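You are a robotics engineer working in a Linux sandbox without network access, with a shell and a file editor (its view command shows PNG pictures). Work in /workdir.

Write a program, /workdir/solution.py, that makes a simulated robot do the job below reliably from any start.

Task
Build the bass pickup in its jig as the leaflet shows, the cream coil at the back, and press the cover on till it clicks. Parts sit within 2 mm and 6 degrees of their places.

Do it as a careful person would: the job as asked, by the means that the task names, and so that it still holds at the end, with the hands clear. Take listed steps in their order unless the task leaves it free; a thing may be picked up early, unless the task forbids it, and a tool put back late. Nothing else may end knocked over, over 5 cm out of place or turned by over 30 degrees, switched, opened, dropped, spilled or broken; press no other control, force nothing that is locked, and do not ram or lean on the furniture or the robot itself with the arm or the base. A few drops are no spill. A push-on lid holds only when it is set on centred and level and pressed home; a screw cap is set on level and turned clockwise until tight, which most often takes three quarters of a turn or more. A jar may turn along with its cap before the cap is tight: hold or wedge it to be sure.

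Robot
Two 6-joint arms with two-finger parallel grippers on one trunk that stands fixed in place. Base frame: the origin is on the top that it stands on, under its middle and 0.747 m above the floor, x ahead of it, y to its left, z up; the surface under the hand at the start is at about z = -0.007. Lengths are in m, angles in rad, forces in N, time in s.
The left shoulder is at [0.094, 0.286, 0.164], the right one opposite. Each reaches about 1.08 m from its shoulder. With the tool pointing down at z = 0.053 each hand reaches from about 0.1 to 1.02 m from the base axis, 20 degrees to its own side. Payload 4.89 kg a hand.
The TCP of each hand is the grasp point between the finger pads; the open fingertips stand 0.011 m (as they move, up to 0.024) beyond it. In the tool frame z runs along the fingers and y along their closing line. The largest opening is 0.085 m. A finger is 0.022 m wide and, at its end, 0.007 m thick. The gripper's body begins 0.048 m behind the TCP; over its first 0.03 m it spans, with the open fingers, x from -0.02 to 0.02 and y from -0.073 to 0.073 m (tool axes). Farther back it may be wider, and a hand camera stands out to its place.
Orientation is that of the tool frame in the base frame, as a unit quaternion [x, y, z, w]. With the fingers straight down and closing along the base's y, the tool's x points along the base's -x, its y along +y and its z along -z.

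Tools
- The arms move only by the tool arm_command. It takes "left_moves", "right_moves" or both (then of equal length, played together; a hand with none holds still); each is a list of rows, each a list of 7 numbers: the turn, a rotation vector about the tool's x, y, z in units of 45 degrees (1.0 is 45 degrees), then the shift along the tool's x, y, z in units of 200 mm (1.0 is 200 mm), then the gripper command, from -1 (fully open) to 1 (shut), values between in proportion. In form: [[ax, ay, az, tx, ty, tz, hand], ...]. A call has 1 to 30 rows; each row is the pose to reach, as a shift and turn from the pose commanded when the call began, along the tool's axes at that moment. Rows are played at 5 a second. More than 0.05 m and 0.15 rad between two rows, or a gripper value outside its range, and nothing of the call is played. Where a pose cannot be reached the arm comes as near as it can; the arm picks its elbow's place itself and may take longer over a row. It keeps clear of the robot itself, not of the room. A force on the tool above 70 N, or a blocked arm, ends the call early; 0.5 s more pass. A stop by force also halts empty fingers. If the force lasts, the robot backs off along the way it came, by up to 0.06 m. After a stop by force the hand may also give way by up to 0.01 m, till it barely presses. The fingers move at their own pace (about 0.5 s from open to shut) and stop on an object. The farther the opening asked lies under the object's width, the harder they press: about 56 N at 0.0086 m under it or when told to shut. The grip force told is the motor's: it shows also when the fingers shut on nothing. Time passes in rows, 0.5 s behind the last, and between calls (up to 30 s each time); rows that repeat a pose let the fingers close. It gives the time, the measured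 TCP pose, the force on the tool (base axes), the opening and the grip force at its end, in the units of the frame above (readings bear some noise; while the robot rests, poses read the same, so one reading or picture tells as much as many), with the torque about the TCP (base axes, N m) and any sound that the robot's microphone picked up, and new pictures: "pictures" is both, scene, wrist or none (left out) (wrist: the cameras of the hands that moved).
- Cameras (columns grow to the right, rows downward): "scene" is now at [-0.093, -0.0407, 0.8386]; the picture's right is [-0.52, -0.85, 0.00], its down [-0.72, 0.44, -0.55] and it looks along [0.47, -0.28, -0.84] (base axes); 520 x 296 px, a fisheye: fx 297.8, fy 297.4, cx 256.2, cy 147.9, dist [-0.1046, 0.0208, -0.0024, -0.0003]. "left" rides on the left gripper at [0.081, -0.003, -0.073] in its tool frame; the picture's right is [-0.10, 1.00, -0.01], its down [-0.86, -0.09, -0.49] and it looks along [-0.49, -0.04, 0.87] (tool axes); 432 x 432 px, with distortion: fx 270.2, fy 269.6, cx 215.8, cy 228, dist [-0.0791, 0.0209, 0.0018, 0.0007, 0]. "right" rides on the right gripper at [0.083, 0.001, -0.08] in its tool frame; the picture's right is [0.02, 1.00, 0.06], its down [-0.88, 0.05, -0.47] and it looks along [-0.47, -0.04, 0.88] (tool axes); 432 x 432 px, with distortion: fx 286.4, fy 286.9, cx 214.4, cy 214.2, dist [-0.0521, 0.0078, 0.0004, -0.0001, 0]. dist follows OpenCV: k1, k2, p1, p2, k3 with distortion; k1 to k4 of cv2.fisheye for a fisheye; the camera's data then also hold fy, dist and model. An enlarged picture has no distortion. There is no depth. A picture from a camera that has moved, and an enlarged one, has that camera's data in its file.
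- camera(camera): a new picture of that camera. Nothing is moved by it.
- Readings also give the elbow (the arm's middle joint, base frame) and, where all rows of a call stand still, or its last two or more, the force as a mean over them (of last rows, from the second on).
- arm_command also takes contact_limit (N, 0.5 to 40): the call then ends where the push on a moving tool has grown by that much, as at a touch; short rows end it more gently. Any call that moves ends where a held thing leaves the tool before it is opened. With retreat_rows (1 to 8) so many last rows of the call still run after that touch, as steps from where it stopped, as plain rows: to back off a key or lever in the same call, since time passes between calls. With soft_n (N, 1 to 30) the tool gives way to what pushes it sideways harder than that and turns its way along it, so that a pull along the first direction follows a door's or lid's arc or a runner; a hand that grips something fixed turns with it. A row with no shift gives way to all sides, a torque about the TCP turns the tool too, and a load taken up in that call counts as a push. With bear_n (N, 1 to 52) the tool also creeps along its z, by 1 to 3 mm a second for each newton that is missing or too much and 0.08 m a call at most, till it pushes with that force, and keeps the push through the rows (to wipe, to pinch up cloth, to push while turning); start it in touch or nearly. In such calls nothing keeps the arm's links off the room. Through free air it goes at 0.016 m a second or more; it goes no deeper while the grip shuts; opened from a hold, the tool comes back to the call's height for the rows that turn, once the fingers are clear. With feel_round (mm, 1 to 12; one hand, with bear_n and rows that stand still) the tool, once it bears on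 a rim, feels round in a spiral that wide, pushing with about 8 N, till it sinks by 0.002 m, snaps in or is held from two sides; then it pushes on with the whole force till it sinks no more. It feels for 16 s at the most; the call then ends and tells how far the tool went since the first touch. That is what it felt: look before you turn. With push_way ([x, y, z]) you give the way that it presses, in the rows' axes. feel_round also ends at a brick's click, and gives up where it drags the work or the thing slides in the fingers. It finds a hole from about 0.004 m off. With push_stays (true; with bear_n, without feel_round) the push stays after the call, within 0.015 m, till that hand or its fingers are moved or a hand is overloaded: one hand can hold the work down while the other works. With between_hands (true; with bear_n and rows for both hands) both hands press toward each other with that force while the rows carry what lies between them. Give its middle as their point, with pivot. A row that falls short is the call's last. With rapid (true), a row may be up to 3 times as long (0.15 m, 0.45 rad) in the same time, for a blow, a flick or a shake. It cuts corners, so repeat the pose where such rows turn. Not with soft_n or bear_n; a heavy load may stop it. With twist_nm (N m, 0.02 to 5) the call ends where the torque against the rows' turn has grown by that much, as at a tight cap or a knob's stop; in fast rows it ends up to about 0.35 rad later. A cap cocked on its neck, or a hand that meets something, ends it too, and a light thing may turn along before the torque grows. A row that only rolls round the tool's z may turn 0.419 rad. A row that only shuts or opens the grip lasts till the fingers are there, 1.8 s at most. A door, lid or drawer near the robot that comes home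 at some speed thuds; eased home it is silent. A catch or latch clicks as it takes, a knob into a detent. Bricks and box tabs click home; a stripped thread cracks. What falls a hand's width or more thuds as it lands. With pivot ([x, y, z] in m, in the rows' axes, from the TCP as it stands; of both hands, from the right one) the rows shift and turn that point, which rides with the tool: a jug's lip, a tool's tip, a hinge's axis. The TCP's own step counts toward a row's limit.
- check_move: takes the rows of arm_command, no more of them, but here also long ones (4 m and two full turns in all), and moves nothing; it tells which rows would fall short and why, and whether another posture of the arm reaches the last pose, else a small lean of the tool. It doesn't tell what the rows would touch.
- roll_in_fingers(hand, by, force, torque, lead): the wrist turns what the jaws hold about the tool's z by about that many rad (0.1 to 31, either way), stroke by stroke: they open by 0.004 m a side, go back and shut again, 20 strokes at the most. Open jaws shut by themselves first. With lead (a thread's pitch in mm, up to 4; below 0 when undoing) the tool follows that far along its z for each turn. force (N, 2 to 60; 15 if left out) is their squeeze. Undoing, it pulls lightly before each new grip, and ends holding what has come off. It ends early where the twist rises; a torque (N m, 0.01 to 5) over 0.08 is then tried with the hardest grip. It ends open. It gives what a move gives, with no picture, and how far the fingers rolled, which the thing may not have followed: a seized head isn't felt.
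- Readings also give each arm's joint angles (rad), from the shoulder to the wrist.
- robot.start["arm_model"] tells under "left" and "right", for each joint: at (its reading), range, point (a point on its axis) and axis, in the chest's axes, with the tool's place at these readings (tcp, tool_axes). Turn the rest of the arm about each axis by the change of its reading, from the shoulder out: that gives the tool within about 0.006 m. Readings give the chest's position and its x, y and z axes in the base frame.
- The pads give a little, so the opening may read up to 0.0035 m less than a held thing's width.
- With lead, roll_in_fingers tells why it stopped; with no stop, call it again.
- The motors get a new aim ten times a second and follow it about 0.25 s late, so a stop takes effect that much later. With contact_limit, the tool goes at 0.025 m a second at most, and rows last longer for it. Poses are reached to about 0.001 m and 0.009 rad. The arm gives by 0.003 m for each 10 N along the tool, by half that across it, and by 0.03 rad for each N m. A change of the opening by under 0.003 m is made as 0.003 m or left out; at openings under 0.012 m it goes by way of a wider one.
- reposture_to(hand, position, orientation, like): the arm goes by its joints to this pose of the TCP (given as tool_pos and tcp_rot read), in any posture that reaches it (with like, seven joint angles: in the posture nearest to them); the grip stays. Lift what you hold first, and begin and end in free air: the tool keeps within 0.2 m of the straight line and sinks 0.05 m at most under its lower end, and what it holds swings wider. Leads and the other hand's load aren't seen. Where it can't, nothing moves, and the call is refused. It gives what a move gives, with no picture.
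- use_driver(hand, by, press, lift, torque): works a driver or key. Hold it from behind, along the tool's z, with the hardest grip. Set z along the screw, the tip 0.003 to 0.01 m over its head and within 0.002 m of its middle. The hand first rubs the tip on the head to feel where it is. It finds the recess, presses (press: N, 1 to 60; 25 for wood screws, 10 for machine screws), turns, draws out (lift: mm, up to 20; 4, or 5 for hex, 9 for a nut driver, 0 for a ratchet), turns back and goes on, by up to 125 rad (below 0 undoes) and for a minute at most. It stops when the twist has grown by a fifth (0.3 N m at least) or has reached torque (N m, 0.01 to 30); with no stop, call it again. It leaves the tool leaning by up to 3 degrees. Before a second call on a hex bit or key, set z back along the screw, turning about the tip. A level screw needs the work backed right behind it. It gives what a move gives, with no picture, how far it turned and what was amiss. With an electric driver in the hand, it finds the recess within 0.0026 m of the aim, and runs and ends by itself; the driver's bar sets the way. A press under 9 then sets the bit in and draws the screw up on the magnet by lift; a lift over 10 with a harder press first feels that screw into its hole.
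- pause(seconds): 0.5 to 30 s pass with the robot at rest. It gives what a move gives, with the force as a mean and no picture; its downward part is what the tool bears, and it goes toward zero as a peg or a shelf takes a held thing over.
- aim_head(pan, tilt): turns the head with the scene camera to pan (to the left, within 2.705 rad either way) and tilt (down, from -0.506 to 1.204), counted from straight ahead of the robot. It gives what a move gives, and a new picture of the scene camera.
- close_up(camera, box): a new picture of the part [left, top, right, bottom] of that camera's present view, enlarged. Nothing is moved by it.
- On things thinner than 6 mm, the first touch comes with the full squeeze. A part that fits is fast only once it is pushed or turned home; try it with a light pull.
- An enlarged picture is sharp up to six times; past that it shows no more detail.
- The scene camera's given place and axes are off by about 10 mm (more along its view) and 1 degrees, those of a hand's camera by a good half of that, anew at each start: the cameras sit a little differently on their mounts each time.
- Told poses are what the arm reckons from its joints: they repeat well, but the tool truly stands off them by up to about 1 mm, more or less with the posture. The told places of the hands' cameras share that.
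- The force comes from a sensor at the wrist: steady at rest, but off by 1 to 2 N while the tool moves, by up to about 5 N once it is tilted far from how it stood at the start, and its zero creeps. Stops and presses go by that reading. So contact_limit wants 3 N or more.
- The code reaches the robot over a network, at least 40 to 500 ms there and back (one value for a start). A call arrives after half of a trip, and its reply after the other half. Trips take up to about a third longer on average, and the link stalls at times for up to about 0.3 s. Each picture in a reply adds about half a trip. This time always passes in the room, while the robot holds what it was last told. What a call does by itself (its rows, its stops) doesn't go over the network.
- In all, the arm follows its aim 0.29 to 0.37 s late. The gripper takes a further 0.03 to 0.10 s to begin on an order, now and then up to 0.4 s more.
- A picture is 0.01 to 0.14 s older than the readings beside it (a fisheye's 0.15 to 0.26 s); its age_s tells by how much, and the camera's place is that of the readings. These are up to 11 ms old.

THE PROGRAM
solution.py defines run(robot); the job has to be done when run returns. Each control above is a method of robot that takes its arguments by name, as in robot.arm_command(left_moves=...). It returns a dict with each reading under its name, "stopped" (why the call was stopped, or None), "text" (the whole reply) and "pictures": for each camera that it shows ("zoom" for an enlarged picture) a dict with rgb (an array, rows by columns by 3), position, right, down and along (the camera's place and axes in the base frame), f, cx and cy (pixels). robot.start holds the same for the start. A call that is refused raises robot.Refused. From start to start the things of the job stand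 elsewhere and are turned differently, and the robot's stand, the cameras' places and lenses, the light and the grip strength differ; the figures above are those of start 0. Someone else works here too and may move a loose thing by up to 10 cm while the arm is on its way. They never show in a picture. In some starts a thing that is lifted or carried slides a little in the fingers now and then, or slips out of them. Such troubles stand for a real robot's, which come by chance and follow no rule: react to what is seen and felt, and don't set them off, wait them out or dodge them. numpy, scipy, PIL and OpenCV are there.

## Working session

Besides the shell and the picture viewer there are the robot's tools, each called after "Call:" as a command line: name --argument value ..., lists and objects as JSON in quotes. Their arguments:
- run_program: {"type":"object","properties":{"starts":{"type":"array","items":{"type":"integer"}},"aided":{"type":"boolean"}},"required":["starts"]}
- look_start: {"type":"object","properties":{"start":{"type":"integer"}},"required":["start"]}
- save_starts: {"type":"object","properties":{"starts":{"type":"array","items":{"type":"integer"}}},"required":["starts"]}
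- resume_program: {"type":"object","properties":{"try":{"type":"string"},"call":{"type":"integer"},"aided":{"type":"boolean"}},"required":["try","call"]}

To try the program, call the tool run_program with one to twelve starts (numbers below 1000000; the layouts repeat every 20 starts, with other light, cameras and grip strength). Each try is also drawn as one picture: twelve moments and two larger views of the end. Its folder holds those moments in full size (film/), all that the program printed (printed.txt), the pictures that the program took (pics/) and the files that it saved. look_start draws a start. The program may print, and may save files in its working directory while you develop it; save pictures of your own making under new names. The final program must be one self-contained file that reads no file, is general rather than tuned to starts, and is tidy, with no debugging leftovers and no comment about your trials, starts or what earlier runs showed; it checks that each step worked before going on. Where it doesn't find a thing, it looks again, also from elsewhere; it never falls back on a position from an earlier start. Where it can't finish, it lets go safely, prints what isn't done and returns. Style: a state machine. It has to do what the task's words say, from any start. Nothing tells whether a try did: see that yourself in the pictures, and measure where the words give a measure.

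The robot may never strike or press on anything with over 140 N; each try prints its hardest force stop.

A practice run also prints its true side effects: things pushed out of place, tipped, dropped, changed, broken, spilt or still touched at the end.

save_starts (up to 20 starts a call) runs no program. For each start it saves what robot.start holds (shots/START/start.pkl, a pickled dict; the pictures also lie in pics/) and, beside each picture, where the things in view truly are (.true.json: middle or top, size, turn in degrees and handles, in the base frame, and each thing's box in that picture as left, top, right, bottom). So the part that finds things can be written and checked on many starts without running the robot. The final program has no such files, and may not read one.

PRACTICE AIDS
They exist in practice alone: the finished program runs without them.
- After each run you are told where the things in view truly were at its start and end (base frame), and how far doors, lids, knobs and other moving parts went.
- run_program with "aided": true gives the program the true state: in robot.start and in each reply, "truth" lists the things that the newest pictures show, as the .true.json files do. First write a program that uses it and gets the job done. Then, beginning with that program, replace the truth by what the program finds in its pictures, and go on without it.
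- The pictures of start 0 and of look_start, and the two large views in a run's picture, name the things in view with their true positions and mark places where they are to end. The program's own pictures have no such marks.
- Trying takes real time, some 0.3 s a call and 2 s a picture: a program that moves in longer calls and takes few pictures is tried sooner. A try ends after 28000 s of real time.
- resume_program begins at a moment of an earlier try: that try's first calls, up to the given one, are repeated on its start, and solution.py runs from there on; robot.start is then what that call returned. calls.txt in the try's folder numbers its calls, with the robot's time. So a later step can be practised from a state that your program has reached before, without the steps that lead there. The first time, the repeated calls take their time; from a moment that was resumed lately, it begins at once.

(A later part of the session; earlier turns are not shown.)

```bash
cd /workdir/dev; cat ev.sh lg.sh; grep -v "cmd " ../runs/018_start23/dev.log | grep -v "seen\|swept" | cut -c1-170 | head -220
```

```text
for d in /workdir/runs/$1_start*; do echo "== $(basename $d) $(grep CAL $d/dev.log | awk '{print $3, $(NF-0)}' | tr '\n' ' ') $(tail -1 $d/printed.txt)"; grep -E "SLID|FALLEN|MISSING|REFUSAL|REFUSED|CORRECTED|TILTED|PRESSED|FAILED|HEAVY|MOVED|STATE (pass_over|survey|sweep|dropped|set_down|stand_up|take_back|give_up|roll_over|topple|find_bench.*[a-z])" $d/dev.log | head -${2:-25} | sed -E 's/ +/ /g; s/STATE //; s/ of the//; s/inserted//' | cut -c1-60 | tr '\n' '|'; echo; done
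awk -v a=$2 -v b=$3 '$1>=a && $1<=b' /workdir/runs/$1/dev.log | grep -vE "${4:-xxxx}" | sed -E "s/stopped in row.*(tool got|force|opened)/STOP/; s/ +/ /g; s/'contact_limit'/cl/" | cut -c1-170
0 STATE clear 
6 STATE find_bench 
13   rough [246.56  -2.67  27.47] 1.44 0.83
44   CAL right [257.93   3.2   20.46] -1.69 scale 99.24 [  0.64   0.07 -11.85   6.56  -2.07   3.6 ] miss 0.23
44   head [  3.3    6.63  17.12  15.18 -11.05  -6.17]
44 STATE choose magnet
44 STATE locate magnet
45   plan right cost 0.05 gap 5 yaw 77.44 lean 0.0 refused 0
48   first [ -0.59   0.9  -10.41] True 0.7
48 STATE grasp magnet
49   plan right cost 5.83 gap 5 yaw 77.89 lean -0.0 refused 0
51   tri -0.09 0.65 0.65
51   tilt [  0.76   0.03  -1.42  40.48 -16.86   2.98] 0.69 
51   second [225.63 190.82  16.82] moved [0. 0. 0.] foot 6.55 uv [-183.77  -55.03] 0.78
55 STATE carry magnet
57   INJECTED 32.94 19.13
57 STATE dropped magnet
59 STATE search magnet
65   FALLEN [ 34.1  59.7 -11. ] [ 0.   -0.05  1.  ] 0.7
65 STATE grasp magnet
66   plan right cost 13.05 gap 2.5 yaw 88.55 lean -0.29 refused 0
68   second [312.88 -37.75   9.99] moved [0. 0. 0.] foot -0.67 uv [34.31 59.92] 0.79
70   GRASP FAILED
73 STATE locate magnet
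73 STATE search magnet
79   FALLEN [58.59  0.17 16.71] [-0.98  0.   -0.18] 0.66
79 STATE grasp magnet
80   plan right cost 0.19 gap 5 yaw -6.93 lean 0.01 refused 0
82   second [251.08 -54.5   34.96] moved [0. 0. 0.] foot 21.89 uv [58.54  0.14] 0.53
85   GRASP FAILED
87 STATE locate magnet
87 STATE search magnet
93   FALLEN [32.78 19.1  33.22] [-0.   -0.39  0.92] 0.44
93 STATE survey magnet
103 STATE choose magnet
103 STATE locate magnet
107   plan right cost 13.76 gap 2.5 yaw 88.67 lean -0.52 refused 0
110   first [ 0.39 -0.8   0.9 ] True 0.79
110 STATE grasp magnet
111   plan right cost 13.0 gap 2.5 yaw 88.42 lean -0.52 refused 0
113   tri 0.15 0.82 0.81
113   tilt [-0.13  0.06  0.13 16.84 -0.43  0.74] 0.82 
113   second [312.91 -37.9   10.29] moved [0. 0. 0.] foot -0.02 uv [34.46 59.97] 0.87
115   GRASP FAILED
118 STATE locate magnet
119   plan right cost 14.02 gap 2.5 yaw 88.62 lean -0.0 refused 0
122   first [-18.51  26.3   -7.18] True 0.85
122 STATE locate magnet
123   plan right cost 29.88 gap 5 yaw 83.15 lean -0.0 refused 0
126   first [ 18.01 -26.22   7.61] True 0.71
126 STATE locate magnet
127   plan right cost 15.65 gap 2.5 yaw 89.03 lean -0.52 refused 0
130   first [ 0.39 -0.88  0.69] True 0.81
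130 STATE grasp magnet
131   plan right cost 14.18 gap 2.5 yaw 88.44 lean -0.0 refused 0
133   tri 1.13 0.73 0.69
133   tilt [-0.77  0.04  1.06  5.9   2.9  -1.06] 0.73 
133   second [312.62 -38.37  10.26] moved [0. 0. 0.] foot 0.01 uv [34.96 59.74] 0.7
135   GRASP FAILED
138 STATE locate magnet
139   plan right cost 15.59 gap 2.5 yaw 89.03 lean -0.52 refused 0
142   first [ 0.23 -0.19  0.6 ] True 0.79
142 STATE grasp magnet
143   plan right cost 15.29 gap 2.5 yaw 88.53 lean -0.52 refused 0
145   tri 0.09 0.84 0.84
145   tilt [-0.08  0.07  0.1  19.45 -1.13  0.84] 0.85 
145   second [312.85 -38.1   10.31] moved [0. 0. 0.] foot -0.03 uv [34.66 59.94] 0.9
149 STATE carry magnet
151   INJECTED -19.09 2.22
151 STATE dropped magnet
153 STATE search magnet
159   FALLEN [-26.74  -2.82   9.02] [ 0.22 -0.02  0.98] 0.72
159 STATE grasp magnet
160   plan right cost 2.22 gap 5 yaw 65.19 lean -0.21 refused 0
162   second [258.36  29.9   29.71] moved [0. 0. 0.] foot 13.01 uv [-26.76  -2.81] 0.74
165   GRASP FAILED
168 STATE locate magnet
168 STATE search magnet
174   FALLEN [-25.71  -3.07   9.72] [ 0.17 -0.06  0.98] 0.78
174 STATE grasp magnet
175   plan right cost 2.5 gap 5 yaw 63.18 lean -0.18 refused 0
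177   second [258.    29.07  29.8 ] moved [0. 0. 0.] foot 13.61 uv [-25.89  -3.06] 0.75
182 STATE carry magnet
184   hold still [ 0.3   0.1   0.   -0.02  1.01 -5.09] 0.54 free [ 0.14  0.14  0.48  0.11 31.17 -6.12] 0.62
184   SLID
185   jig [-0.11 -0.1   0.    0.01 -0.   -0.47] 0.58
187 STATE insert magnet
189   inserted [0.51 0.15 6.92] REFUSED
190 STATE insert magnet
192   inserted [0.49 0.35 6.72] REFUSED
193 STATE insert magnet
195   inserted [ 0.97 -0.03  7.26] REFUSED
196 STATE insert magnet
198   inserted [-0.56 -0.18  6.72] REFUSED
199 STATE carry magnet
201   hold still [ 0.01  0.09  0.    0.05  0.29 -2.61] 0.65 free [-0.23  0.1   0.55  0.24 12.57 -2.83] 0.67
202   jig [-0.43 -0.18  0.    0.   -0.01 -1.11] 0.61
204 STATE insert magnet
206   inserted [ 0.44 -0.    6.42] REFUSED
207 STATE insert magnet
209   inserted [-0.13 -0.28  6.82] REFUSED
210 STATE insert magnet
212   inserted [0.87 0.01 7.26] REFUSED
213 STATE insert magnet
215   inserted [-1.57 -0.05  7.92] REFUSED
216 STATE carry magnet
218   hold still [ 0.1   0.09  0.    0.05  0.29 -0.3 ] 0.66 free [-0.22  0.12  0.83  0.3  13.67 -0.73] 0.7
219   jig [-0.4  -0.1   0.    0.   -0.01 -0.96] 0.61
221 STATE insert magnet
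223   inserted [0.89 0.66 7.16] REFUSED
224 STATE insert magnet
226   inserted [-1.12 -0.45  8.23] REFUSED
226   CORRECTED -1.18
227 STATE carry magnet
229   hold still [-0.17 -0.37  0.    0.07 -0.57  0.68] 0.63 free [-0.68 -0.36  1.34  0.48  9.96  0.1 ] 0.71
230   jig [-0.36 -0.09  0.    0.   -0.   -0.66] 0.61
232 STATE insert magnet
234   inserted [ 0.85 -0.92  6.32] REFUSED
235 STATE insert magnet
237   inserted [-0.23  0.46  4.72] REFUSED
237   CORRECTED 2.33
238 STATE set_down magnet
240   stage [401.41 106.71   6.66] 53.1 0
243 STATE release magnet
246 STATE verify magnet
249   jig [-0.12 -0.14  0.    0.01 -0.06 -0.29] 0.73
250   VERIFY magnet [ -0.39  -0.23   2.23   0.76 -42.42  16.44] 0.36 True
250 STATE press magnet
253   felt -3.3
253   PRESSED -3.3 False
255 STATE survey magnet
265 STATE choose magnet
265 STATE locate magnet
268   plan right cost 1.45 gap 5 yaw 53.55 lean -0.0 refused 0
271   first [-0.24  0.52 -1.03] True 0.69
271 STATE grasp magnet
272   plan right cost 2.47 gap 5 yaw 53.49 lean -0.0 refused 0
274   tri -1.04 0.65 0.66
274   tilt [  0.75  -0.09  -1.57 -11.83 -14.51  -1.81] 0.69 
274   second [399.91 107.16  10.29] moved [0. 0. 0.] foot 0.03 uv [-121.19  129.43] 0.8
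278 STATE carry magnet
280   hold still [ 0.33  0.13  0.01  0.02  0.17 -1.04] 0.79 free [ 0.3   0.13  0.12  0.07  2.14 -1.11] 0.8
281   jig [-0.47 -0.08  0.    0.   -0.01 -0.56] 0.66
283 STATE insert magnet
285   inserted [-0.41  0.93  7.14] REFUSED
286 STATE insert magnet
288   inserted [-0.45  0.42  7.44] REFUSED
289 STATE insert magnet
291   inserted [ 0.43 -0.18 -0.06] 
294 STATE verify magnet
297   jig [-0.16 -0.16  0.    0.01 -0.05  0.2 ] 0.73
298   VERIFY magnet [ 0.65 -0.21  1.12  0.78 29.46 -1.78] 0.88 True
298 STATE press magnet
301   felt -0.9
301   PRESSED -0.9 False
303 STATE accept magnet
303 STATE choose cream coil
303 STATE locate cream coil
304   plan right cost 0.3 gap 5 yaw 34.8 lean -0.0 refused 0
307   first [-0.35  0.04  0.41] True 0.91
307 STATE grasp cream coil
308   plan right cost 0.23 gap 5 yaw 35.0 lean 0.0 refused 0
310   tri -0.17 0.84 0.83
310   tilt [ 0.03  0.01 -0.15  2.83  0.59 -0.  ] 0.84 
310   second [230.73 129.46  13.19] moved [0. 0. 0.] foot -0.06 uv [-123.01  -42.5 ] 0.82
314 STATE carry cream coil
316   INJECTED -38.71 -21.3
316 STATE dropped cream coil
318 STATE search cream coil
324   FALLEN [-35.13 -67.32  -2.38] [ 0.04 -1.    0.09] 0.58
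324 STATE grasp cream coil
325   plan right cost 0.1 gap 5 yaw 85.48 lean 0.02 refused 0
327   second [195.09  46.36  17.43] moved [0. 0. 0.] foot -1.21 uv [-35.56 -68.09] 0.09
327 STATE pass_over cream coil
328 STATE choose cream coil
328 STATE survey cream coil
338 STATE choose cream coil
338 STATE locate cream coil
342   plan right cost 2.61 gap 5 yaw -6.34 lean -0.0 refused 0
345   first [-15.3  -29.62 -11.86] True 0.39
345 STATE pass_over cream coil
345 STATE choose cream coil
345 STATE survey cream coil
355 STATE choose cream coil
355 STATE locate cream coil
359   plan right cost 0.07 gap 5 yaw 83.09 lean -0.0 refused 0
362   first [-20.57  -0.87   7.29] True 0.36
362 STATE pass_over cream coil
362 STATE choose cream coil
362 STATE survey cream coil
372 STATE choose cream coil
372 STATE locate cream coil
375   plan right cost 4.9 gap 5 yaw -6.87 lean -0.0 refused 0
378   first [ 15.05   6.21 -15.93] True 0.51
378 STATE locate cream coil
379   plan right cost 19.82 gap 5 yaw -6.93 lean 0.3 refused 0
382   first [13.56 20.42  3.82] True 0.4
382 STATE pass_over cream coil
382 STATE choose cream coil
382 STATE survey cream coil
392 STATE choose cream coil
392 STATE verify cream coil
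398   jig [-0.22 -0.09  0.    0.01 -0.03 -0.96] 0.7
399   VERIFY cream coil [  0.2   -0.72  -0.29   2.11 -10.62  -0.  ] 0.21 False
399 STATE press cream coil
402   felt -3.43
402   PRESSED -3.43 False
403 STATE survey cream coil
413 STATE choose cream coil
413 STATE locate cream coil
417   plan right cost 4.81 gap 5 yaw -6.72 lean -0.0 refused 0
420   first [ 15.21   5.58 -15.56] True 0.67
420 STATE locate cream coil
421   plan right cost 18.83 gap 5 yaw -6.92 lean 0.0 refused 0
424   first [-9.74  1.43  2.38] True 0.44
424 STATE pass_over cream coil
424 STATE choose cream coil
424 STATE sweep cream coil
507 STATE choose cream coil
507 STATE locate cream coil
```

```bash
cd /workdir/dev; cat ov.py | head -50; python ov.py 018_start23 4 380 65 68 79 82 324 327; sh lg.sh 018_start23 66 73; sh lg.sh 018_start23 160 168
```

```text
from common import *
# ov.py run cols size call[,call..] | tag
def shape_of(e):
    s=e['scale']; k=e['shape']
    if not isinstance(k,str): sh=jig_shape(s); sh.edges,sh.blocks=k; return sh
    return {'jig':jig_shape,'magnet':magnet_shape,'pole':Pole,'cover':cover_shape}.get(k,coil_shape)(s)
def tile(e,size,field=None,dots=True): return overlay(view_of(e),shape_of(e),e['pose'],size,field,'%s %d %s %.2f'%(e['run'].split('start')[1],e['call'],e['tag'],e['mark']),dots)
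if __name__=='__main__':
    F=fits(D+'/../runs/'+sys.argv[1]); sel=sys.argv[4].split(',')
    sheet([tile(e,int(sys.argv[3])) for e in F if str(e['call']) in sel or e['tag'] in sel],int(sys.argv[2]))
66 plan right cost 13.05 gap 2.5 yaw 88.55 lean -0.29 refused 0
67 cmd r 9 [309.5 -77.2 60.3] err [ 0.06 0.04 -0.7 -4.13 -0.79 0.11] F [1.0, -0.6, 0.6] open 30.4 0.1 t 145.8
68 second [312.88 -37.75 9.99] moved [0. 0. 0.] foot -0.67 uv [34.31 59.92] 0.79
69 cmd r 3 [309.5 -77.2 60.4] err [-0. 0.01 -0.39 -3.71 -0.71 0.1 ] F [0.7, -0.5, 0.4] open 16.4 0.1 t 147.7
70 cmd r 7 [311. -70. 36.9] err [-0.09 0.05 -3.37 6.36 -0.68 1.04] F [1.1, -1.5, 1.3] open 16.4 0.0 {cl: 5} STOP t 150.1
70 GRASP FAILED
71 cmd r 3 [311. -70.1 36.9] err [ 0.06 -0. -0.03 4.95 -1.91 1.14] F [1.4, -1.1, 0.9] open 19.2 0.1 t 151.5
72 cmd r 3 [310.4 -76.1 55.9] err [ 0.11 -0.33 0.04 4.95 -1.91 1.14] F [0.3, -0.7, 0.0] open 19.2 0.1 t 152.9
73 cmd r 2 [309.9 -75.7 78.1] err [-0.44 0.25 -0.33 4.95 -1.91 1.14] F [1.1, -0.6, 0.2] open 19.6 0.4 t 154.1
73 STATE locate magnet
73 STATE search magnet
160 plan right cost 2.22 gap 5 yaw 65.19 lean -0.21 refused 0
161 cmd r 6 [256.6 20. 79.2] err [-0.89 -0.39 -0.67 -3.98 -0.66 -4.18] F [1.0, -0.5, 0.7] open 35.6 0.1 t 347.1
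162 second [258.36 29.9 29.71] moved [0. 0. 0.] foot 13.01 uv [-26.76 -2.81] 0.74
163 cmd r 3 [256.5 19.6 78. ] err [ 0.17 -0.34 0.72 -4.33 -1.66 4.63] F [1.0, -0.8, 0.9] open 21.6 0.0 t 349.0
164 cmd r 7 [257.9 25.5 54. ] err [-0.13 -0.16 -2.11 -0. -2.87 1.98] F [0.3, -0.7, 0.1] open 21.6 0.1 {cl: 5} STOP t 351.5
165 cmd r 3 [260.9 24.9 58.6] err [-1.72 -2.85 -4.55 11.7 -6.26 0.82] F [8.7, -3.1, 8.9] open 0.0 83.9 t 353.3
165 GRASP FAILED
166 cmd r 3 [261. 24.6 59.1] err [ 0.13 -0.2 -0.54 -1.07 1.68 0.13] F [-0.3, -0.5, 0.3] open 18.0 0.0 t 355.8
167 cmd r 3 [257.2 21.6 74.2] err [ 1.59 2.58 3.91 -9.18 3.4 2.63] F [0.1, -0.8, -0.4] open 18.0 0.0 t 357.1
168 cmd r 1 [256.9 21.5 76.8] err [ 0.37 0.19 0.82 -1.06 1.68 0.14] F [0.2, -0.9, 0.0] open 18.0 0.1 t 358.2
168 STATE locate magnet
168 STATE search magnet
```

```bash
cd /workdir/dev; python ov.py 018_start23 4 380 62,65,68,76,79,82,156,159,162,321,324,327
```

```text
(no output)
```

View /workdir/pics/m.png

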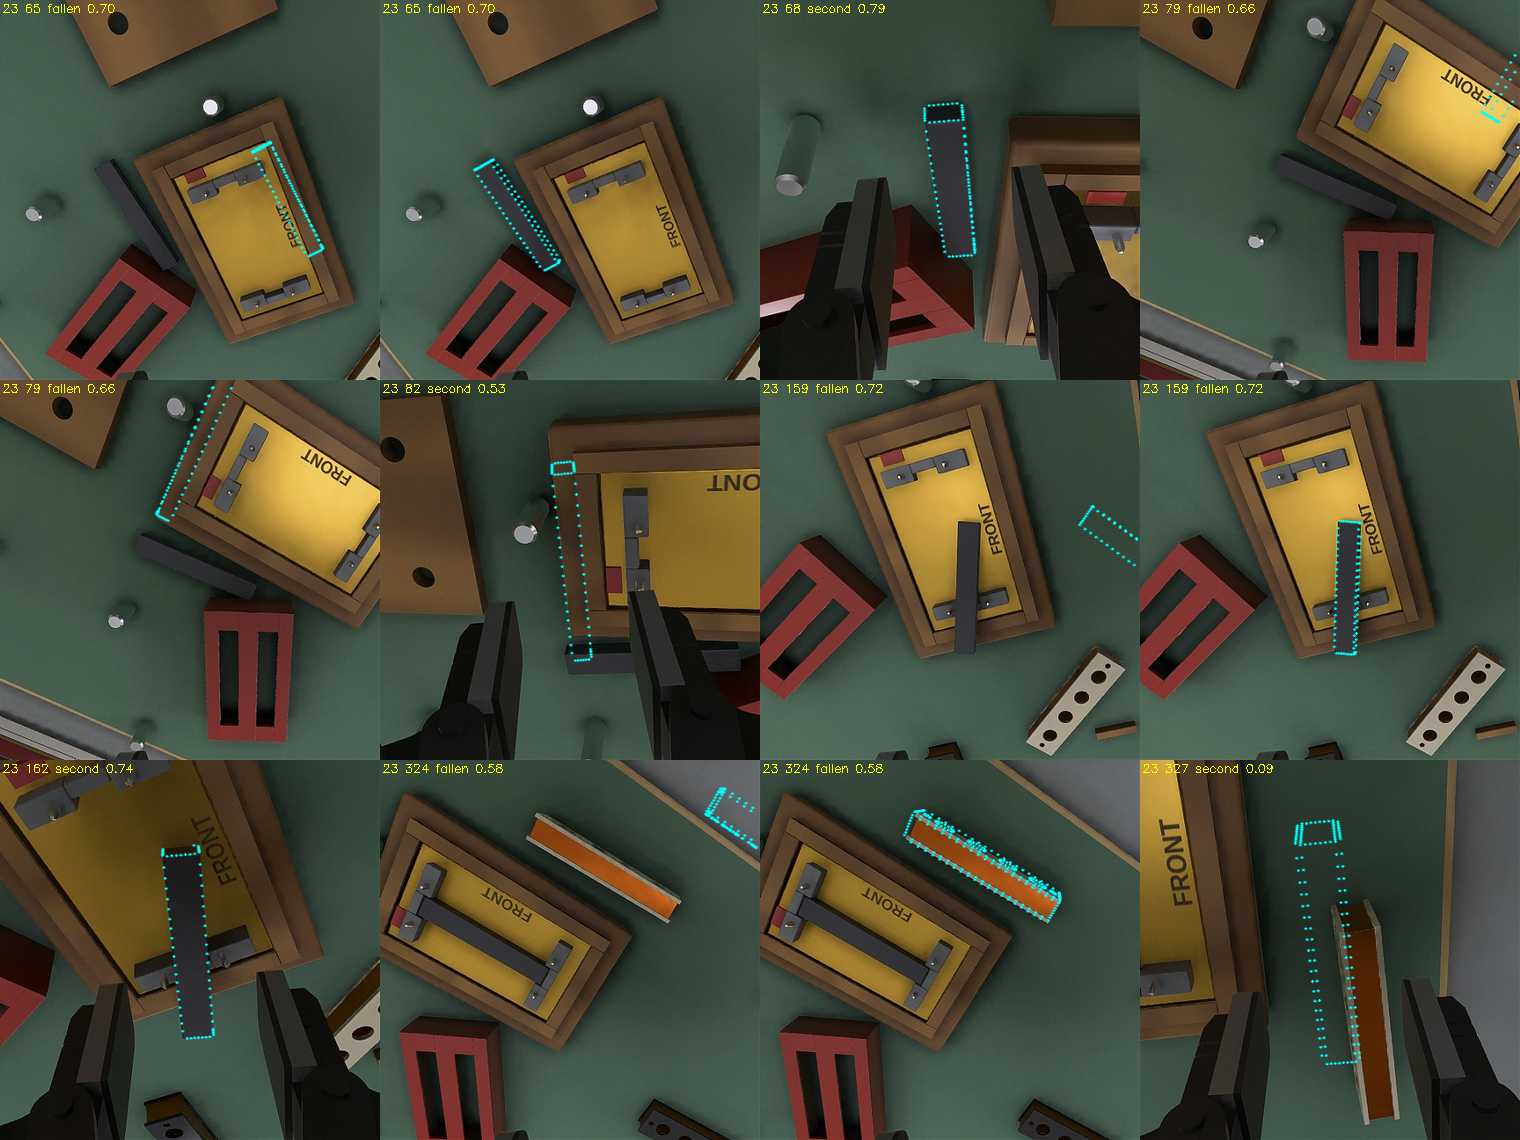

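```bash
cd /workdir/dev; grep -v "cmd " ../runs/018_start22/dev.log | grep -E "INJECTED|FALLEN|FAILED|REFUSED|accept|pass_over|survey|sweep|stand_up|set_down|PRESSED|dropped" | sed -E 's/ +/ /g; s/STATE //; s/ of the//' | cut -c1-80 | awk '{printf "%s | ", $0} /accept/{print ""}' | cut -c1-2600
```

```text
56 INJECTED -28.31 27.73 | 56 dropped magnet | 64 FALLEN [-33.14 65.05 -10.54] [0. 0. 1.] 0.75 | 69 GRASP FAILED | 81 GRASP FAILED | 94 GRASP FAILED | 106 GRASP FAILED | 118 GRASP FAILED | 131 GRASP FAILED | 143 GRASP FAILED | 159 INJECTED -15.79 -17.49 | 159 dropped magnet | 167 FALLEN [-25.83 -37.27 4.93] [-0.03 -0.22 0.98] 0.68 | 192 PRESSED -0.57 False | 194 accept magnet | 
207 INJECTED -30.2 -23.56 | 207 dropped cream coil | 215 FALLEN [-28.97 -28.84 12.19] [ 0.06 -0.37 0.93] 0.64 | 225 INJECTED -30.62 24.53 | 225 dropped cream coil | 233 FALLEN [-29.55 27.63 12.77] [0.11 0.41 0.91] 0.62 | 257 PRESSED 0.15 False | 258 accept cream coil | 
271 INJECTED -21.1 5.52 | 271 dropped black coil | 279 FALLEN [-21.28 5.38 28.22] [0. 0. 1.] 0.66 | 288 INJECTED -13.2 25.65 | 288 dropped black coil | 296 FALLEN [-34.72 76.29 -3.82] [ 0.33 -0.94 -0.01] 0.74 | 304 set_down black coil | 337 accept black coil | 
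350 INJECTED 16.89 31.24 | 350 dropped pole 1 cream coil | 358 FALLEN [16.71 31.26 13.5 ] [0. 0. 1.] 0.8 | 378 accept pole 1 cream coil | 
391 INJECTED -8.84 15.76 | 391 dropped pole 2 cream coil | 399 FALLEN [54.48 16.8 -0.38] [-0. -1. 0.] 0.31 | 406 PRESSED 4.51 False | 413 FALLEN [-45.05 13.9 4.47] [0. 1. 0.] 0.35 | 413 survey pole 2 cream coil | 444 inserted [-0.42 -0.13 13.33] REFUSED | 447 inserted [-0.56 0.56 13.63] REFUSED | 450 inserted [ 0.34 0.61 13.43] REFUSED | 453 inserted [-0.72 -0.15 13.53] REFUSED | 461 inserted [-0.31 0.55 13.53] REFUSED | 464 inserted [-0.4 -1.36 20.93] REFUSED | 467 inserted [ 1.43 -0.06 20.93] REFUSED | 470 inserted [-1.14 -0.04 19.93] REFUSED | 478 inserted [ 0.2 0.76 13.52] REFUSED | 481 inserted [-0.54 -0.28 13.32] REFUSED | 484 inserted [ 0.27 -0.33 13.62] REFUSED | 487 inserted [-0.78 0.51 19.62] REFUSED | 488 set_down pole 2 cream coil | 503 PRESSED -0.49 False | 504 accept pole 2 cream coil | 
517 INJECTED 5.72 -10.84 | 517 dropped pole 3 cream coil | 525 FALLEN [ 20.32 -11.95 24.63] [ 1. -0.01 0. ] 0.74 | 532 stand_up pole 3 cream coil | 572 accept pole 3 cream coil | 
619 INJECTED 38.14 14.44 | 619 dropped pole 4 cream coil | 627 FALLEN [38.95 14.52 32.84] [0. 0. 1.] 0.9 | 650 PRESSED -0.64 False | 651 accept pole 4 cream coil | 
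664 INJECTED -23.92 7.39 | 664 dropped pole 1 black coil | 672 FALLEN [-51.21 -32.7 5.04] [-0.43 -0.9 0. ] 0.71 | 679 stand_up pole 1 black coil | 719 accept pole 1 black coil | 
732 INJECTED 4.23 24.19 | 732 dropped pole 2 black coil | 740 FALLEN [ 5.1 80.01 -11.67] [ 0. -1. 0.] 0.64 | 747 stand_up pole 2 black coil | 787 accept pole 2 black coil | 
800 INJECTED 31.78 4.91 | 800 dropped pole 3 black coil | 808 FALLEN [ 35.58 -12.91 28.4 ] [-0.04 0.99 0.16] 0.63 | 816 stand_up pole 3 black coil | 825 dropped pole 3 black coil | 833 FALLEN [ 19.92 -90.46 -11.98] [0.8 0.6 0. ] 0.71 | 836 pass_over pole 3 black coil | 837 survey pole 3 black coil | 859 GRASP FAILED | 872 GRASP FAILED | 885 GRASP FAILED | 898 GRASP FAILED | 911 GRASP FAILED | 923 GRASP FAILED | 936 GRASP FAILED | 949 GRASP FAILED | 961 GRASP FAILED | 974 GRASP FAILED | 987 GRASP FAILED | 999 GRASP FAILED | 1012 GRASP FAILED | 1025 GRASP FAILED | 1038 GRASP FAILED | 1051 GRASP FAILED | 1064 GRASP FAILED | 1076 GRASP FAILED | 1089 GRASP FAILED | 1102 GRASP FAILED | 1114 GRASP FAILED | 1126 GRASP FAILED | 1139 GRASP FAILED | 1152 GRASP FAILED | 1164 GRASP FAILED | 1177 GRASP FAILED | 1189 GRASP FAILED | 1202 GRASP FAILED | 1215 GRASP FAILED | 1227 GRASP FAILED | 1239 GRASP FAILED | 1252 GRASP FAILED | 1265 GRASP FAILED | 1277 GRASP FAILED | 1289 GRASP FAILED | 1302 GRASP FAILED | 1315 GRASP FAILED | 
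```

```bash
cd /workdir/dev; sh lg.sh 018_start22 65 69; sh lg.sh 018_start22 77 81 tri;  sh lg.sh 018_start22 139 157 "tri|tilt|first|STATE"; echo; sh lg.sh 018_start22 808 860 "tri|tilt"; python ov.py 018_start22 4 380 67,399,403,811,833,836,854,857
```

```text
65 plan right cost 5.83 gap 2.5 yaw 88.25 lean -0.0 refused 0
66 cmd r 11 [377.1 -2.1 64.3] err [-0.29 -0.15 -0.13 -2.83 0.04 0.5 ] F [0.4, 0.2, 0.0] open 30.5 0.1 t 167.4
67 tri -0.31 0.71 0.7
67 tilt [ 0.13 -0. -0.27 16.9 -4.17 0.61] 0.72 
67 second [377.05 -2.38 13.96] moved [0. 0. 0.] foot -0.01 uv [-32.29 63.48] 0.72
68 cmd r 3 [377.1 -2.1 64. ] err [-0.13 -0.07 0.24 -2.55 0.04 0.45] F [0.4, 0.1, 0.2] open 16.5 0.1 t 170.2
69 cmd r 7 [377.3 -2.3 40. ] err [-0.1 -0.24 -3.34 -2.62 0.74 2.46] F [-0.4, -0.2, 0.4] open 16.5 0.0 {cl: 5} STOP t 172.9
69 GRASP FAILED
77 plan right cost 6.93 gap 2.5 yaw 88.53 lean 0.0 refused 0
78 cmd r 6 [377. -18.4 63.9] err [ 0.13 -0.34 0.1 -2.81 -0.32 -3.06] F [0.1, 0.1, 0.3] open 30.0 0.0 t 183.8
79 tilt [ 0.41 -0. -0.77 3.51 -8.93 -0.47] 0.68 
79 second [377.13 -2.63 13.97] moved [0. 0. 0.] foot -0.02 uv [-32.05 63.57] 0.69
80 cmd r 3 [377. -18.3 64. ] err [-0.01 -0.23 -0.03 -4.24 -1.72 -3.06] F [-0.1, -0.1, 0.0] open 16.0 0.1 t 186.6
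81 cmd r 7 [376.3 -19.2 40.1] err [ 0.55 0.35 -3.44 -5.69 -1.55 -6.09] F [-0.1, 0.0, 0.9] open 16.0 0.0 {cl: 5} STOP t 189.2
81 GRASP FAILED
139 plan right cost 10.17 gap 2.5 yaw 89.17 lean 0.0 refused 0
140 cmd r 6 [376.8 -2.4 63.3] err [ 0.47 0.09 0.45 -4.33 -4.24 -3.11] F [-0.1, -0.3, 0.4] open 30.7 0.0 t 272.8
141 second [376.74 -2.43 13.96] moved [0. 0. 0.] foot -0.04 uv [-32.22 63.18] 0.7
142 cmd r 3 [376.8 -2.3 63.6] err [ 0.23 0.06 0.01 -2.93 -5.66 -3.11] F [-0.2, -0.3, 0.3] open 16.8 0.1 t 275.6
143 cmd r 7 [377. -1.9 39.9] err [-0.58 -0.24 -3.23 -5.47 -4.13 -2.08] F [-0.1, 0.0, 0.6] open 16.8 0.0 {cl: 5} STOP t 278.2
143 GRASP FAILED
144 cmd r 3 [377. -1.9 39.9] err [-0.39 -0.17 0.01 -2.68 -4.38 -1.01] F [-0.1, -0.1, 0.6] open 16.8 0.1 t 279.9
145 cmd r 3 [376.8 -2.1 60. ] err [-0.21 0.03 -0.09 -2.68 -4.38 -1.01] F [-0.2, 0.1, -1.4] open 16.8 0.1 t 281.5
146 cmd r 2 [376.8 -1.9 81.2] err [-0.36 0.03 0.03 -2.68 -4.38 -1.01] F [-0.1, -0.2, -0.9] open 16.8 0.0 t 283.0
147 plan right cost 11.73 gap 2.5 yaw 88.75 lean -0.0 refused 0
149 cmd r 1 [377. 18.1 111.9] err [ 0.39 0.2 -0.27 -2.64 -4.16 -2.08] F [-0.8, -0.3, -0.6] open 56.8 0.0 t 285.9
151 plan right cost 11.95 gap 2.5 yaw 88.46 lean 0.0 refused 0
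152 cmd r 6 [376.4 -26.6 63.5] err [ 0.34 -0.4 0.4 -4.2 1.06 2.82] F [-0.2, -0.1, 0.2] open 30.7 0.1 t 289.7
153 second [376.72 -2.11 13.97] moved [0. 0. 0.] foot 0.02 uv [-32.54 63.14] 0.71
154 cmd r 3 [376.4 -26.5 63.9] err [ 0.14 -0.28 -0.12 -4.2 1.06 2.82] F [-0.3, -0.1, 0.1] open 16.8 0.0 t 292.5
155 cmd r 7 [377.4 -25.7 37.8] err [-0.43 -1.2 -1.13 -1.55 1.67 -1.8 ] F [0.7, 0.6, 2.9] open 16.8 0.0 {cl: 5} t 295.0
156 cmd r 3 [376.4 -25.8 37.5] err [-0.2 0.1 -0.54 -1.55 1.67 -1.8 ] F [0.0, 0.1, 1.9] open 11.5 74.2 t 296.9
157 cmd r 4 [375.9 -26.1 83.7] err [ 0.11 0.6 -0.22 -1.55 1.67 -1.8 ] F [-0.1, 0.0, -1.0] open 11.5 75.0 t 298.8

808 FALLEN [ 35.58 -12.91 28.4 ] [-0.04 0.99 0.16] 0.63
808 STATE grasp pole 3 of the black coil
809 plan left cost 0.48 gap 5 yaw -0.66 lean -0.16 refused 0
810 cmd l 11 [287.6 -67.1 104.3] err [-0.18 -0.22 -0.18 1.08 0.43 0.37] F [-0.5, 0.6, 0.2] open 32.8 0.0 t 1558.4
811 second [296.58 -66.64 51.24] moved [0. 0. 0.] foot 34.96 uv [ 34.62 -11.28] 0.69
812 cmd l 3 [287.6 -66.9 104.4] err [-0.11 0.08 -0.2 0.98 0.39 0.33] F [-0.5, 0.5, 0.5] open 18.7 0.1 t 1561.0
813 cmd l 9 [293.6 -67.1 72.4] err [ 0.48 -0.15 -0.23 -1.68 -1.32 1.55] F [-0.8, 0.6, 0.5] open 18.7 0.0 {cl: 5} t 1564.0
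814 cmd l 3 [293.5 -67. 72.3] err [ 0.42 0.01 -0.06 -1.51 -1.19 1.39] F [-0.4, 0.5, 0.5] open 8.8 74.6 t 1565.8
815 cmd l 5 [292.6 -66.7 84.7] err [-0.2 0.4 -0.16 -1.51 -1.19 1.39] F [-0.6, 0.7, -0.1] open 8.8 74.8 {cl: 8} t 1567.9
816 cmd l 1 [292.3 -66.7 96. ] err [ 0.13 0.33 -0.28 -1.51 -1.19 1.39] F [-0.6, 0.2, -0.9] open 8.8 75.4 t 1569.2
816 STATE stand_up pole 3 of the black coil
817 stage [228.58 -57.27 10.23] -63.22 0
818 cmd l 10 [228.4 -56.4 96.2] err [ 0.27 0.23 -0.2 6.16 -0.12 2.11] F [0.3, 0.3, -0.3] open 8.8 74.7 t 1572.7
819 cmd l 11 [228.5 -56.8 41.2] err [-0.13 0.14 -0.07 -3.14 -3.79 -0.64] F [-0.2, 0.5, -0.4] open 8.8 74.5 {cl: 8} t 1576.0
820 cmd l 6 [228.6 -57.1 38.1] err [-0.45 0.1 -4.97 -3.14 -3.79 -0.64] F [0.1, 0.4, 0.5] open 8.8 74.6 {cl: 3} STOP t 1578.0
821 cmd l 3 [228.6 -57.1 38. ] err [-0.32 0.05 0.1 -3.14 -3.79 -0.64] F [0.2, 0.6, 0.0] open 14.5 0.0 t 1579.8
822 cmd l 8 [237.2 -75.1 37.7] err [ 0.23 -0.34 -0.12 0.63 -3.4 -0.23] F [0.8, 0.8, 0.6] open 14.5 0.0 t 1582.5
823 cmd l 1 [237.5 -74.9 36.7] err [ 0.5 0.02 -0.26 1.35 -4.81 2.06] F [1.1, 0.9, 1.0] open 14.5 0.1 t 1583.8
824 cmd l 3 [237.6 -75.1 36.9] err [ 0.45 0.02 -0.51 -1.74 3.68 -2.21] F [1.4, 1.0, 2.4] open 8.8 74.8 t 1585.7
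825 cmd l 15 [233.6 -67. 64.2] err [ -28.39 0.1 12.75 -4.8 1176.91 -2.4 ] F [0.2, 0.8, 0.6] open 0.0 60.1 stopped in row 7 (left hand): the held thing left the tool; the 
825 STATE dropped pole 3 of the black coil
826 cmd l 3 [233.6 -67. 64. ] err [-0.1 0.08 -0.04 -1.63 -3.71 -3.77] F [0.4, 1.0, 0.7] open 16.0 0.1 t 1589.8
827 cmd l 3 [238.7 -76.4 81.5] err [ 0.29 0.4 -0.54 -1.63 -3.71 -3.77] F [0.7, 0.9, 0.6] open 16.0 0.0 t 1591.5
827 STATE search pole 3 of the black coil
829 cmd l 5 [ 202.4 -104.9 161.2] err [-0.33 -0.09 -0.97 -1.43 -6.16 -2.73] F [0.0, 0.8, -0.7] open 85.3 0.0 t 1594.1
832 cmd l 3 [282.1 -63.4 160.6] err [ 0.6 -0.24 -0.37 2.36 -3.8 -2.73] F [-0.8, 0.1, 0.2] open 85.3 0.0 t 1596.9
833 FALLEN [ 19.92 -90.46 -11.98] [0.8 0.6 0. ] 0.71
833 STATE grasp pole 3 of the black coil
834 plan left cost 5.81 gap 5 yaw -56.35 lean -0.0 refused 0
835 cmd l 8 [219.7 -47.2 64.3] err [-0.26 0.16 0.11 -3.65 -2.58 -0.76] F [-0.3, 0.2, 0.2] open 33.5 0.0 t 1606.6
836 second [224.81 -47.76 -8.84] moved [0. 0. 0.] foot -23.69 uv [ 20.18 -82.13] 0.04
836 STATE pass_over pole 3 of the black coil
837 cmd l 2 [219.6 -46.8 81.1] err [ 0.26 0.22 0.13 -3.29 -2.32 -0.69] F [-0.3, 0.4, -0.2] open 33.5 0.1 t 1609.1
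837 STATE survey pole 3 of the black coil
838 cmd l 7 [218.8 -46.4 359.8] err [ 0.95 -0.3 0.2 -2.47 -5.03 -0.69] F [-0.3, 0.7, -0.4] open 33.5 0.1 t 1611.6
839 cmd l 20 [432.4 665.1 361.3] err [ 1.83 1.71 -1.3 3.5 -2.78 -2.49] F [0.4, 0.2, -0.2] open 33.5 0.0 t 1616.9
840 cmd l 14 [-117.4 811.3 360.5] err [ 0.82 -1.34 -0.5 -0.58 -6.3 2.61] F [-0.1, -0.2, -0.5] open 33.5 0.0 t 1621.7
847 seen cover [449.76 -86.67 22.35] 88.24 True 0.92
847 seen pole [257.12 27.21 14.85] 101.27 False 0.74
847 seen pole [ 261.44 -352.58 10.54] -0.0 True 0.7
847 seen pole [301.78 -79.92 29.12] -1.84 False 0.58
847 STATE choose pole 3 of the black coil
847 STATE locate pole 3 of the black coil
848 cmd r 20 [ 505.9 -474.4 359.2] err [ 0.91 1.55 0.8 -0.26 8.24 -3.1 ] F [0.9, 0.8, -0.1] open 85.3 0.0 t 1638.7
849 cmd r 12 [309. -32.6 361.8] err [ 1.38 0.14 -1.8 -3.76 -1.38 1.36] F [1.1, 1.3, -0.1] open 85.3 0.1 t 1642.2
850 plan right cost 7.98 gap 5 yaw 11.27 lean 0.0 refused 0
852 cmd r 7 [292.6 34.5 111.8] err [ 0.78 0.22 -0.91 -6.37 3.39 -3.69] F [0.8, 0.7, 0.2] open 70.5 0.0 t 1646.5
853 first [2.1 0.59 0.01] False 0.83
853 STATE grasp pole 3 of the black coil
854 plan right cost 8.76 gap 5 yaw 12.51 lean -0.52 refused 0
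855 cmd r 8 [223.3 20.1 62.4] err [ 0.11 0.27 0.54 -1.57 1.92 -1.82] F [0.7, 0.8, -0.8] open 48.5 0.1 t 1651.1
856 second [258.87 27.53 14.85] moved [0. 0. 0.] foot -0.01 uv [-54.92 -53.11] 0.84
857 cmd r 3 [223.4 20.2 62.6] err [-0.16 0.2 0.14 0.29 3.86 -2.12] F [0.9, 0.7, -0.7] open 34.5 0.1 t 1654.0
858 cmd r 8 [238.1 23.1 36.4] err [ 0.47 0.22 -0.21 1.45 4.05 -0.6 ] F [0.7, -0.3, -0.9] open 34.5 0.0 {cl: 5} t 1656.6
859 cmd r 3 [238.1 23.1 36.5] err [ 0.25 0.14 -0.22 1.45 4.05 -0.6 ] F [0.6, -0.3, -0.9] open 16.5 0.1 t 1658.5
859 GRASP FAILED
860 cmd r 3 [238.1 23.1 36.4] err [ 0.3 0.14 -0.13 1.45 4.05 -0.6 ] F [0.7, -0.2, -0.9] open 31.2 0.1 t 1660.4
```

View /workdir/pics/m.png

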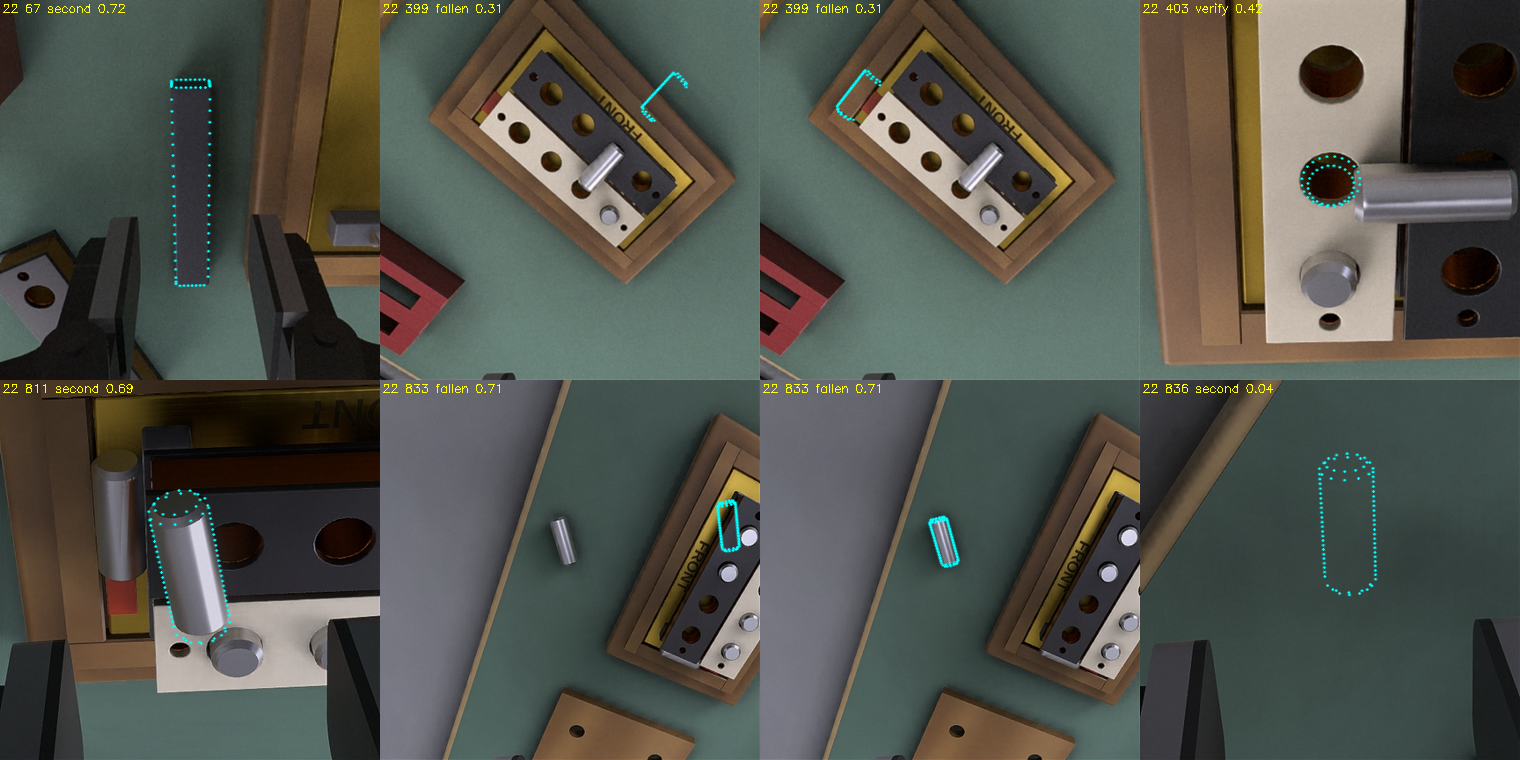

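```bash
cd /workdir/runs; grep -E "^(69|81) +cmd" 018_start22/dev.log | cut -c130-500; grep -E "^(70|115|135|147|164) +cmd" 018_start23/dev.log | sed -E 's/ +/ /g' | cut -c1-330; sed -n '69p' 018_start22/calls.txt | cut -c1-400; grep -h "gap 2.5" 01[3-7]*/dev.log | wc -l
```

```text
 stopped in row 7 (right hand): the force on the tool changed by as much as was asked; the commanded pose now lies on the row's line, as far along as the tool got  t 172.9
stopped in row 7 (right hand): the force on the tool changed by as much as was asked; the commanded pose now lies on the row's line, as far along as the tool got  t 189.2
70 cmd r 7 [311. -70. 36.9] err [-0.09 0.05 -3.37 6.36 -0.68 1.04] F [1.1, -1.5, 1.3] open 16.4 0.0 {'contact_limit': 5} stopped in row 7 (right hand): the force on the tool changed by as much as was asked; the commanded pose now lies on the row's line, as far along as the tool got t 150.1
115 cmd r 8 [312.1 -68.8 36.8] err [-0.02 0.08 -3.98 1.14 0.1 0.53] F [2.1, -1.5, 0.7] open 16.4 0.1 {'contact_limit': 5} stopped in row 8 (right hand): the force on the tool changed by as much as was asked; the commanded pose now lies on the row's line, as far along as the tool got t 270.2
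135 cmd r 8 [312.6 -54.4 35.8] err [ 0.03 -0.24 -2.95 -5.32 0.04 0.1 ] F [-0.1, -0.3, 1.0] open 16.4 0.1 {'contact_limit': 5} stopped in row 8 (right hand): the force on the tool changed by as much as was asked; the commanded pose now lies on the row's line, as far along as the tool got t 291.1
147 cmd r 8 [312. -75.5 34.5] err [-0.11 -0.03 -1.24 -1.47 3.71 1.57] F [1.6, -1.5, 1.6] open 16.4 0.1 {'contact_limit': 5} stopped in row 8 (right hand): the force on the tool changed by as much as was asked; the commanded pose now lies on the row's line, as far along as the tool got t 305.5
164 cmd r 7 [257.9 25.5 54. ] err [-0.13 -0.16 -2.11 -0. -2.87 1.98] F [0.3, -0.7, 0.1] open 21.6 0.1 {'contact_limit': 5} stopped in row 7 (right hand): the force on the tool changed by as much as was asked; the commanded pose now lies on the row's line, as far along as the tool got t 351.5
69 172.9 s arm_command
3
```

```bash
cd /workdir/dev; cat common.py; cat u1.py; cat o2.py
```

```text
import json,glob,time,pickle,sys,os
D=os.path.dirname(os.path.abspath(__file__))
for f in sorted(glob.glob(D+'/src/[a-z]_*.py')): exec(compile(open(f).read(),f,'exec'))
np.set_printoptions(precision=2,suppress=True,linewidth=190,legacy='1.25')
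MR = np.array([1, 1, 1, 1e3, 1e3, 1e3])
def note(*a): print(*[round(float(x), 2) if isinstance(x, (float, np.floating)) else x for x in a])
def keep(*a): pass
def load(f):
    d=json.load(open(f[:-4]+'.json')); d['rgb']=cv2.imread(f)[...,::-1].copy(); return d
def rgb(v): return np.clip(np.exp(v.image)-25,0,255).astype(np.uint8)
def overlay(v,shape,pose,size=380,field=None,text='',dots=True):
    c=v.project(place(pose)); k=size/(field*v.pixels_per_mm(pose)) if field else size/len(v.image)
    M=np.array([[k,0,size/2-k*c[0]],[0,k,size/2-k*c[1]]]) if field else np.array([[k,0,0],[0,k,0]])
    im=cv2.warpAffine(getattr(v,'rgb',None) if hasattr(v,'rgb') else rgb(v),M,(size,size),flags=cv2.INTER_CUBIC)
    if dots:
      for p in v.project(apply(pose,v.outline(shape,pose)[:,:3])): cv2.circle(im,tuple(np.round(M@np.r_[p,1]*8).astype(int)),6,(0,255,255),-1,cv2.LINE_AA,3)
    cv2.putText(im,text,(2,12),0,.4,(255,255,0),1); return im
def sheet(ims,cols,fn=D+'/../pics/m.png'):
    ims=list(ims)
    while len(ims)%cols: ims.append(ims[0]*0)
    cv2.imwrite(fn,np.vstack([np.hstack(ims[i:i+cols]) for i in range(0,len(ims),cols)])[...,::-1])
def fits(run):
    out=[]
    with open(run+'/fits.pkl','rb') as f:
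        while True:
            try: e=pickle.load(f); e['run']=run; out.append(e)
            except EOFError: return out
def view_of(e):
    n=[int(l.split()[0]) for l in open(e['run']+'/calls.txt') if 'close_up' in l].index(e['call'])
    p=load(sorted(glob.glob(e['run']+'/pics/*_zoom.png'),key=lambda f:int(os.path.basename(f).split('_')[0]))[n]); v=View(p,np.eye(4),e['screens']); v.camera=e['camera']; v.rgb=p['rgb']; return v
from ov import *
run='../runs/017_start1'; F=fits(run); E=[e for e in F if e['call'] in (405,422)]; V=[view_of(e) for e in E]
b=Bench(levelled([e for e in F if e['tag']=='jig'][-2]['pose']),E[0]['scale'])
for s in b.steps[:-1]: s.done=True
b.refresh(); t0=time.time(); t=b.fallen(V,b.steps[-1].kind,np.array([226,37,30.]),70); print(t.pose,t.mark,time.time()-t0)
from ov import *
F=fits('../runs/'+sys.argv[1]); sel=sys.argv[4].split(',')
E=[e for e in F if str(e['call']) in sel]
sheet([tile(e,int(sys.argv[2]),int(sys.argv[3]),d) for d in (False,True) for e in E],len(E))
```

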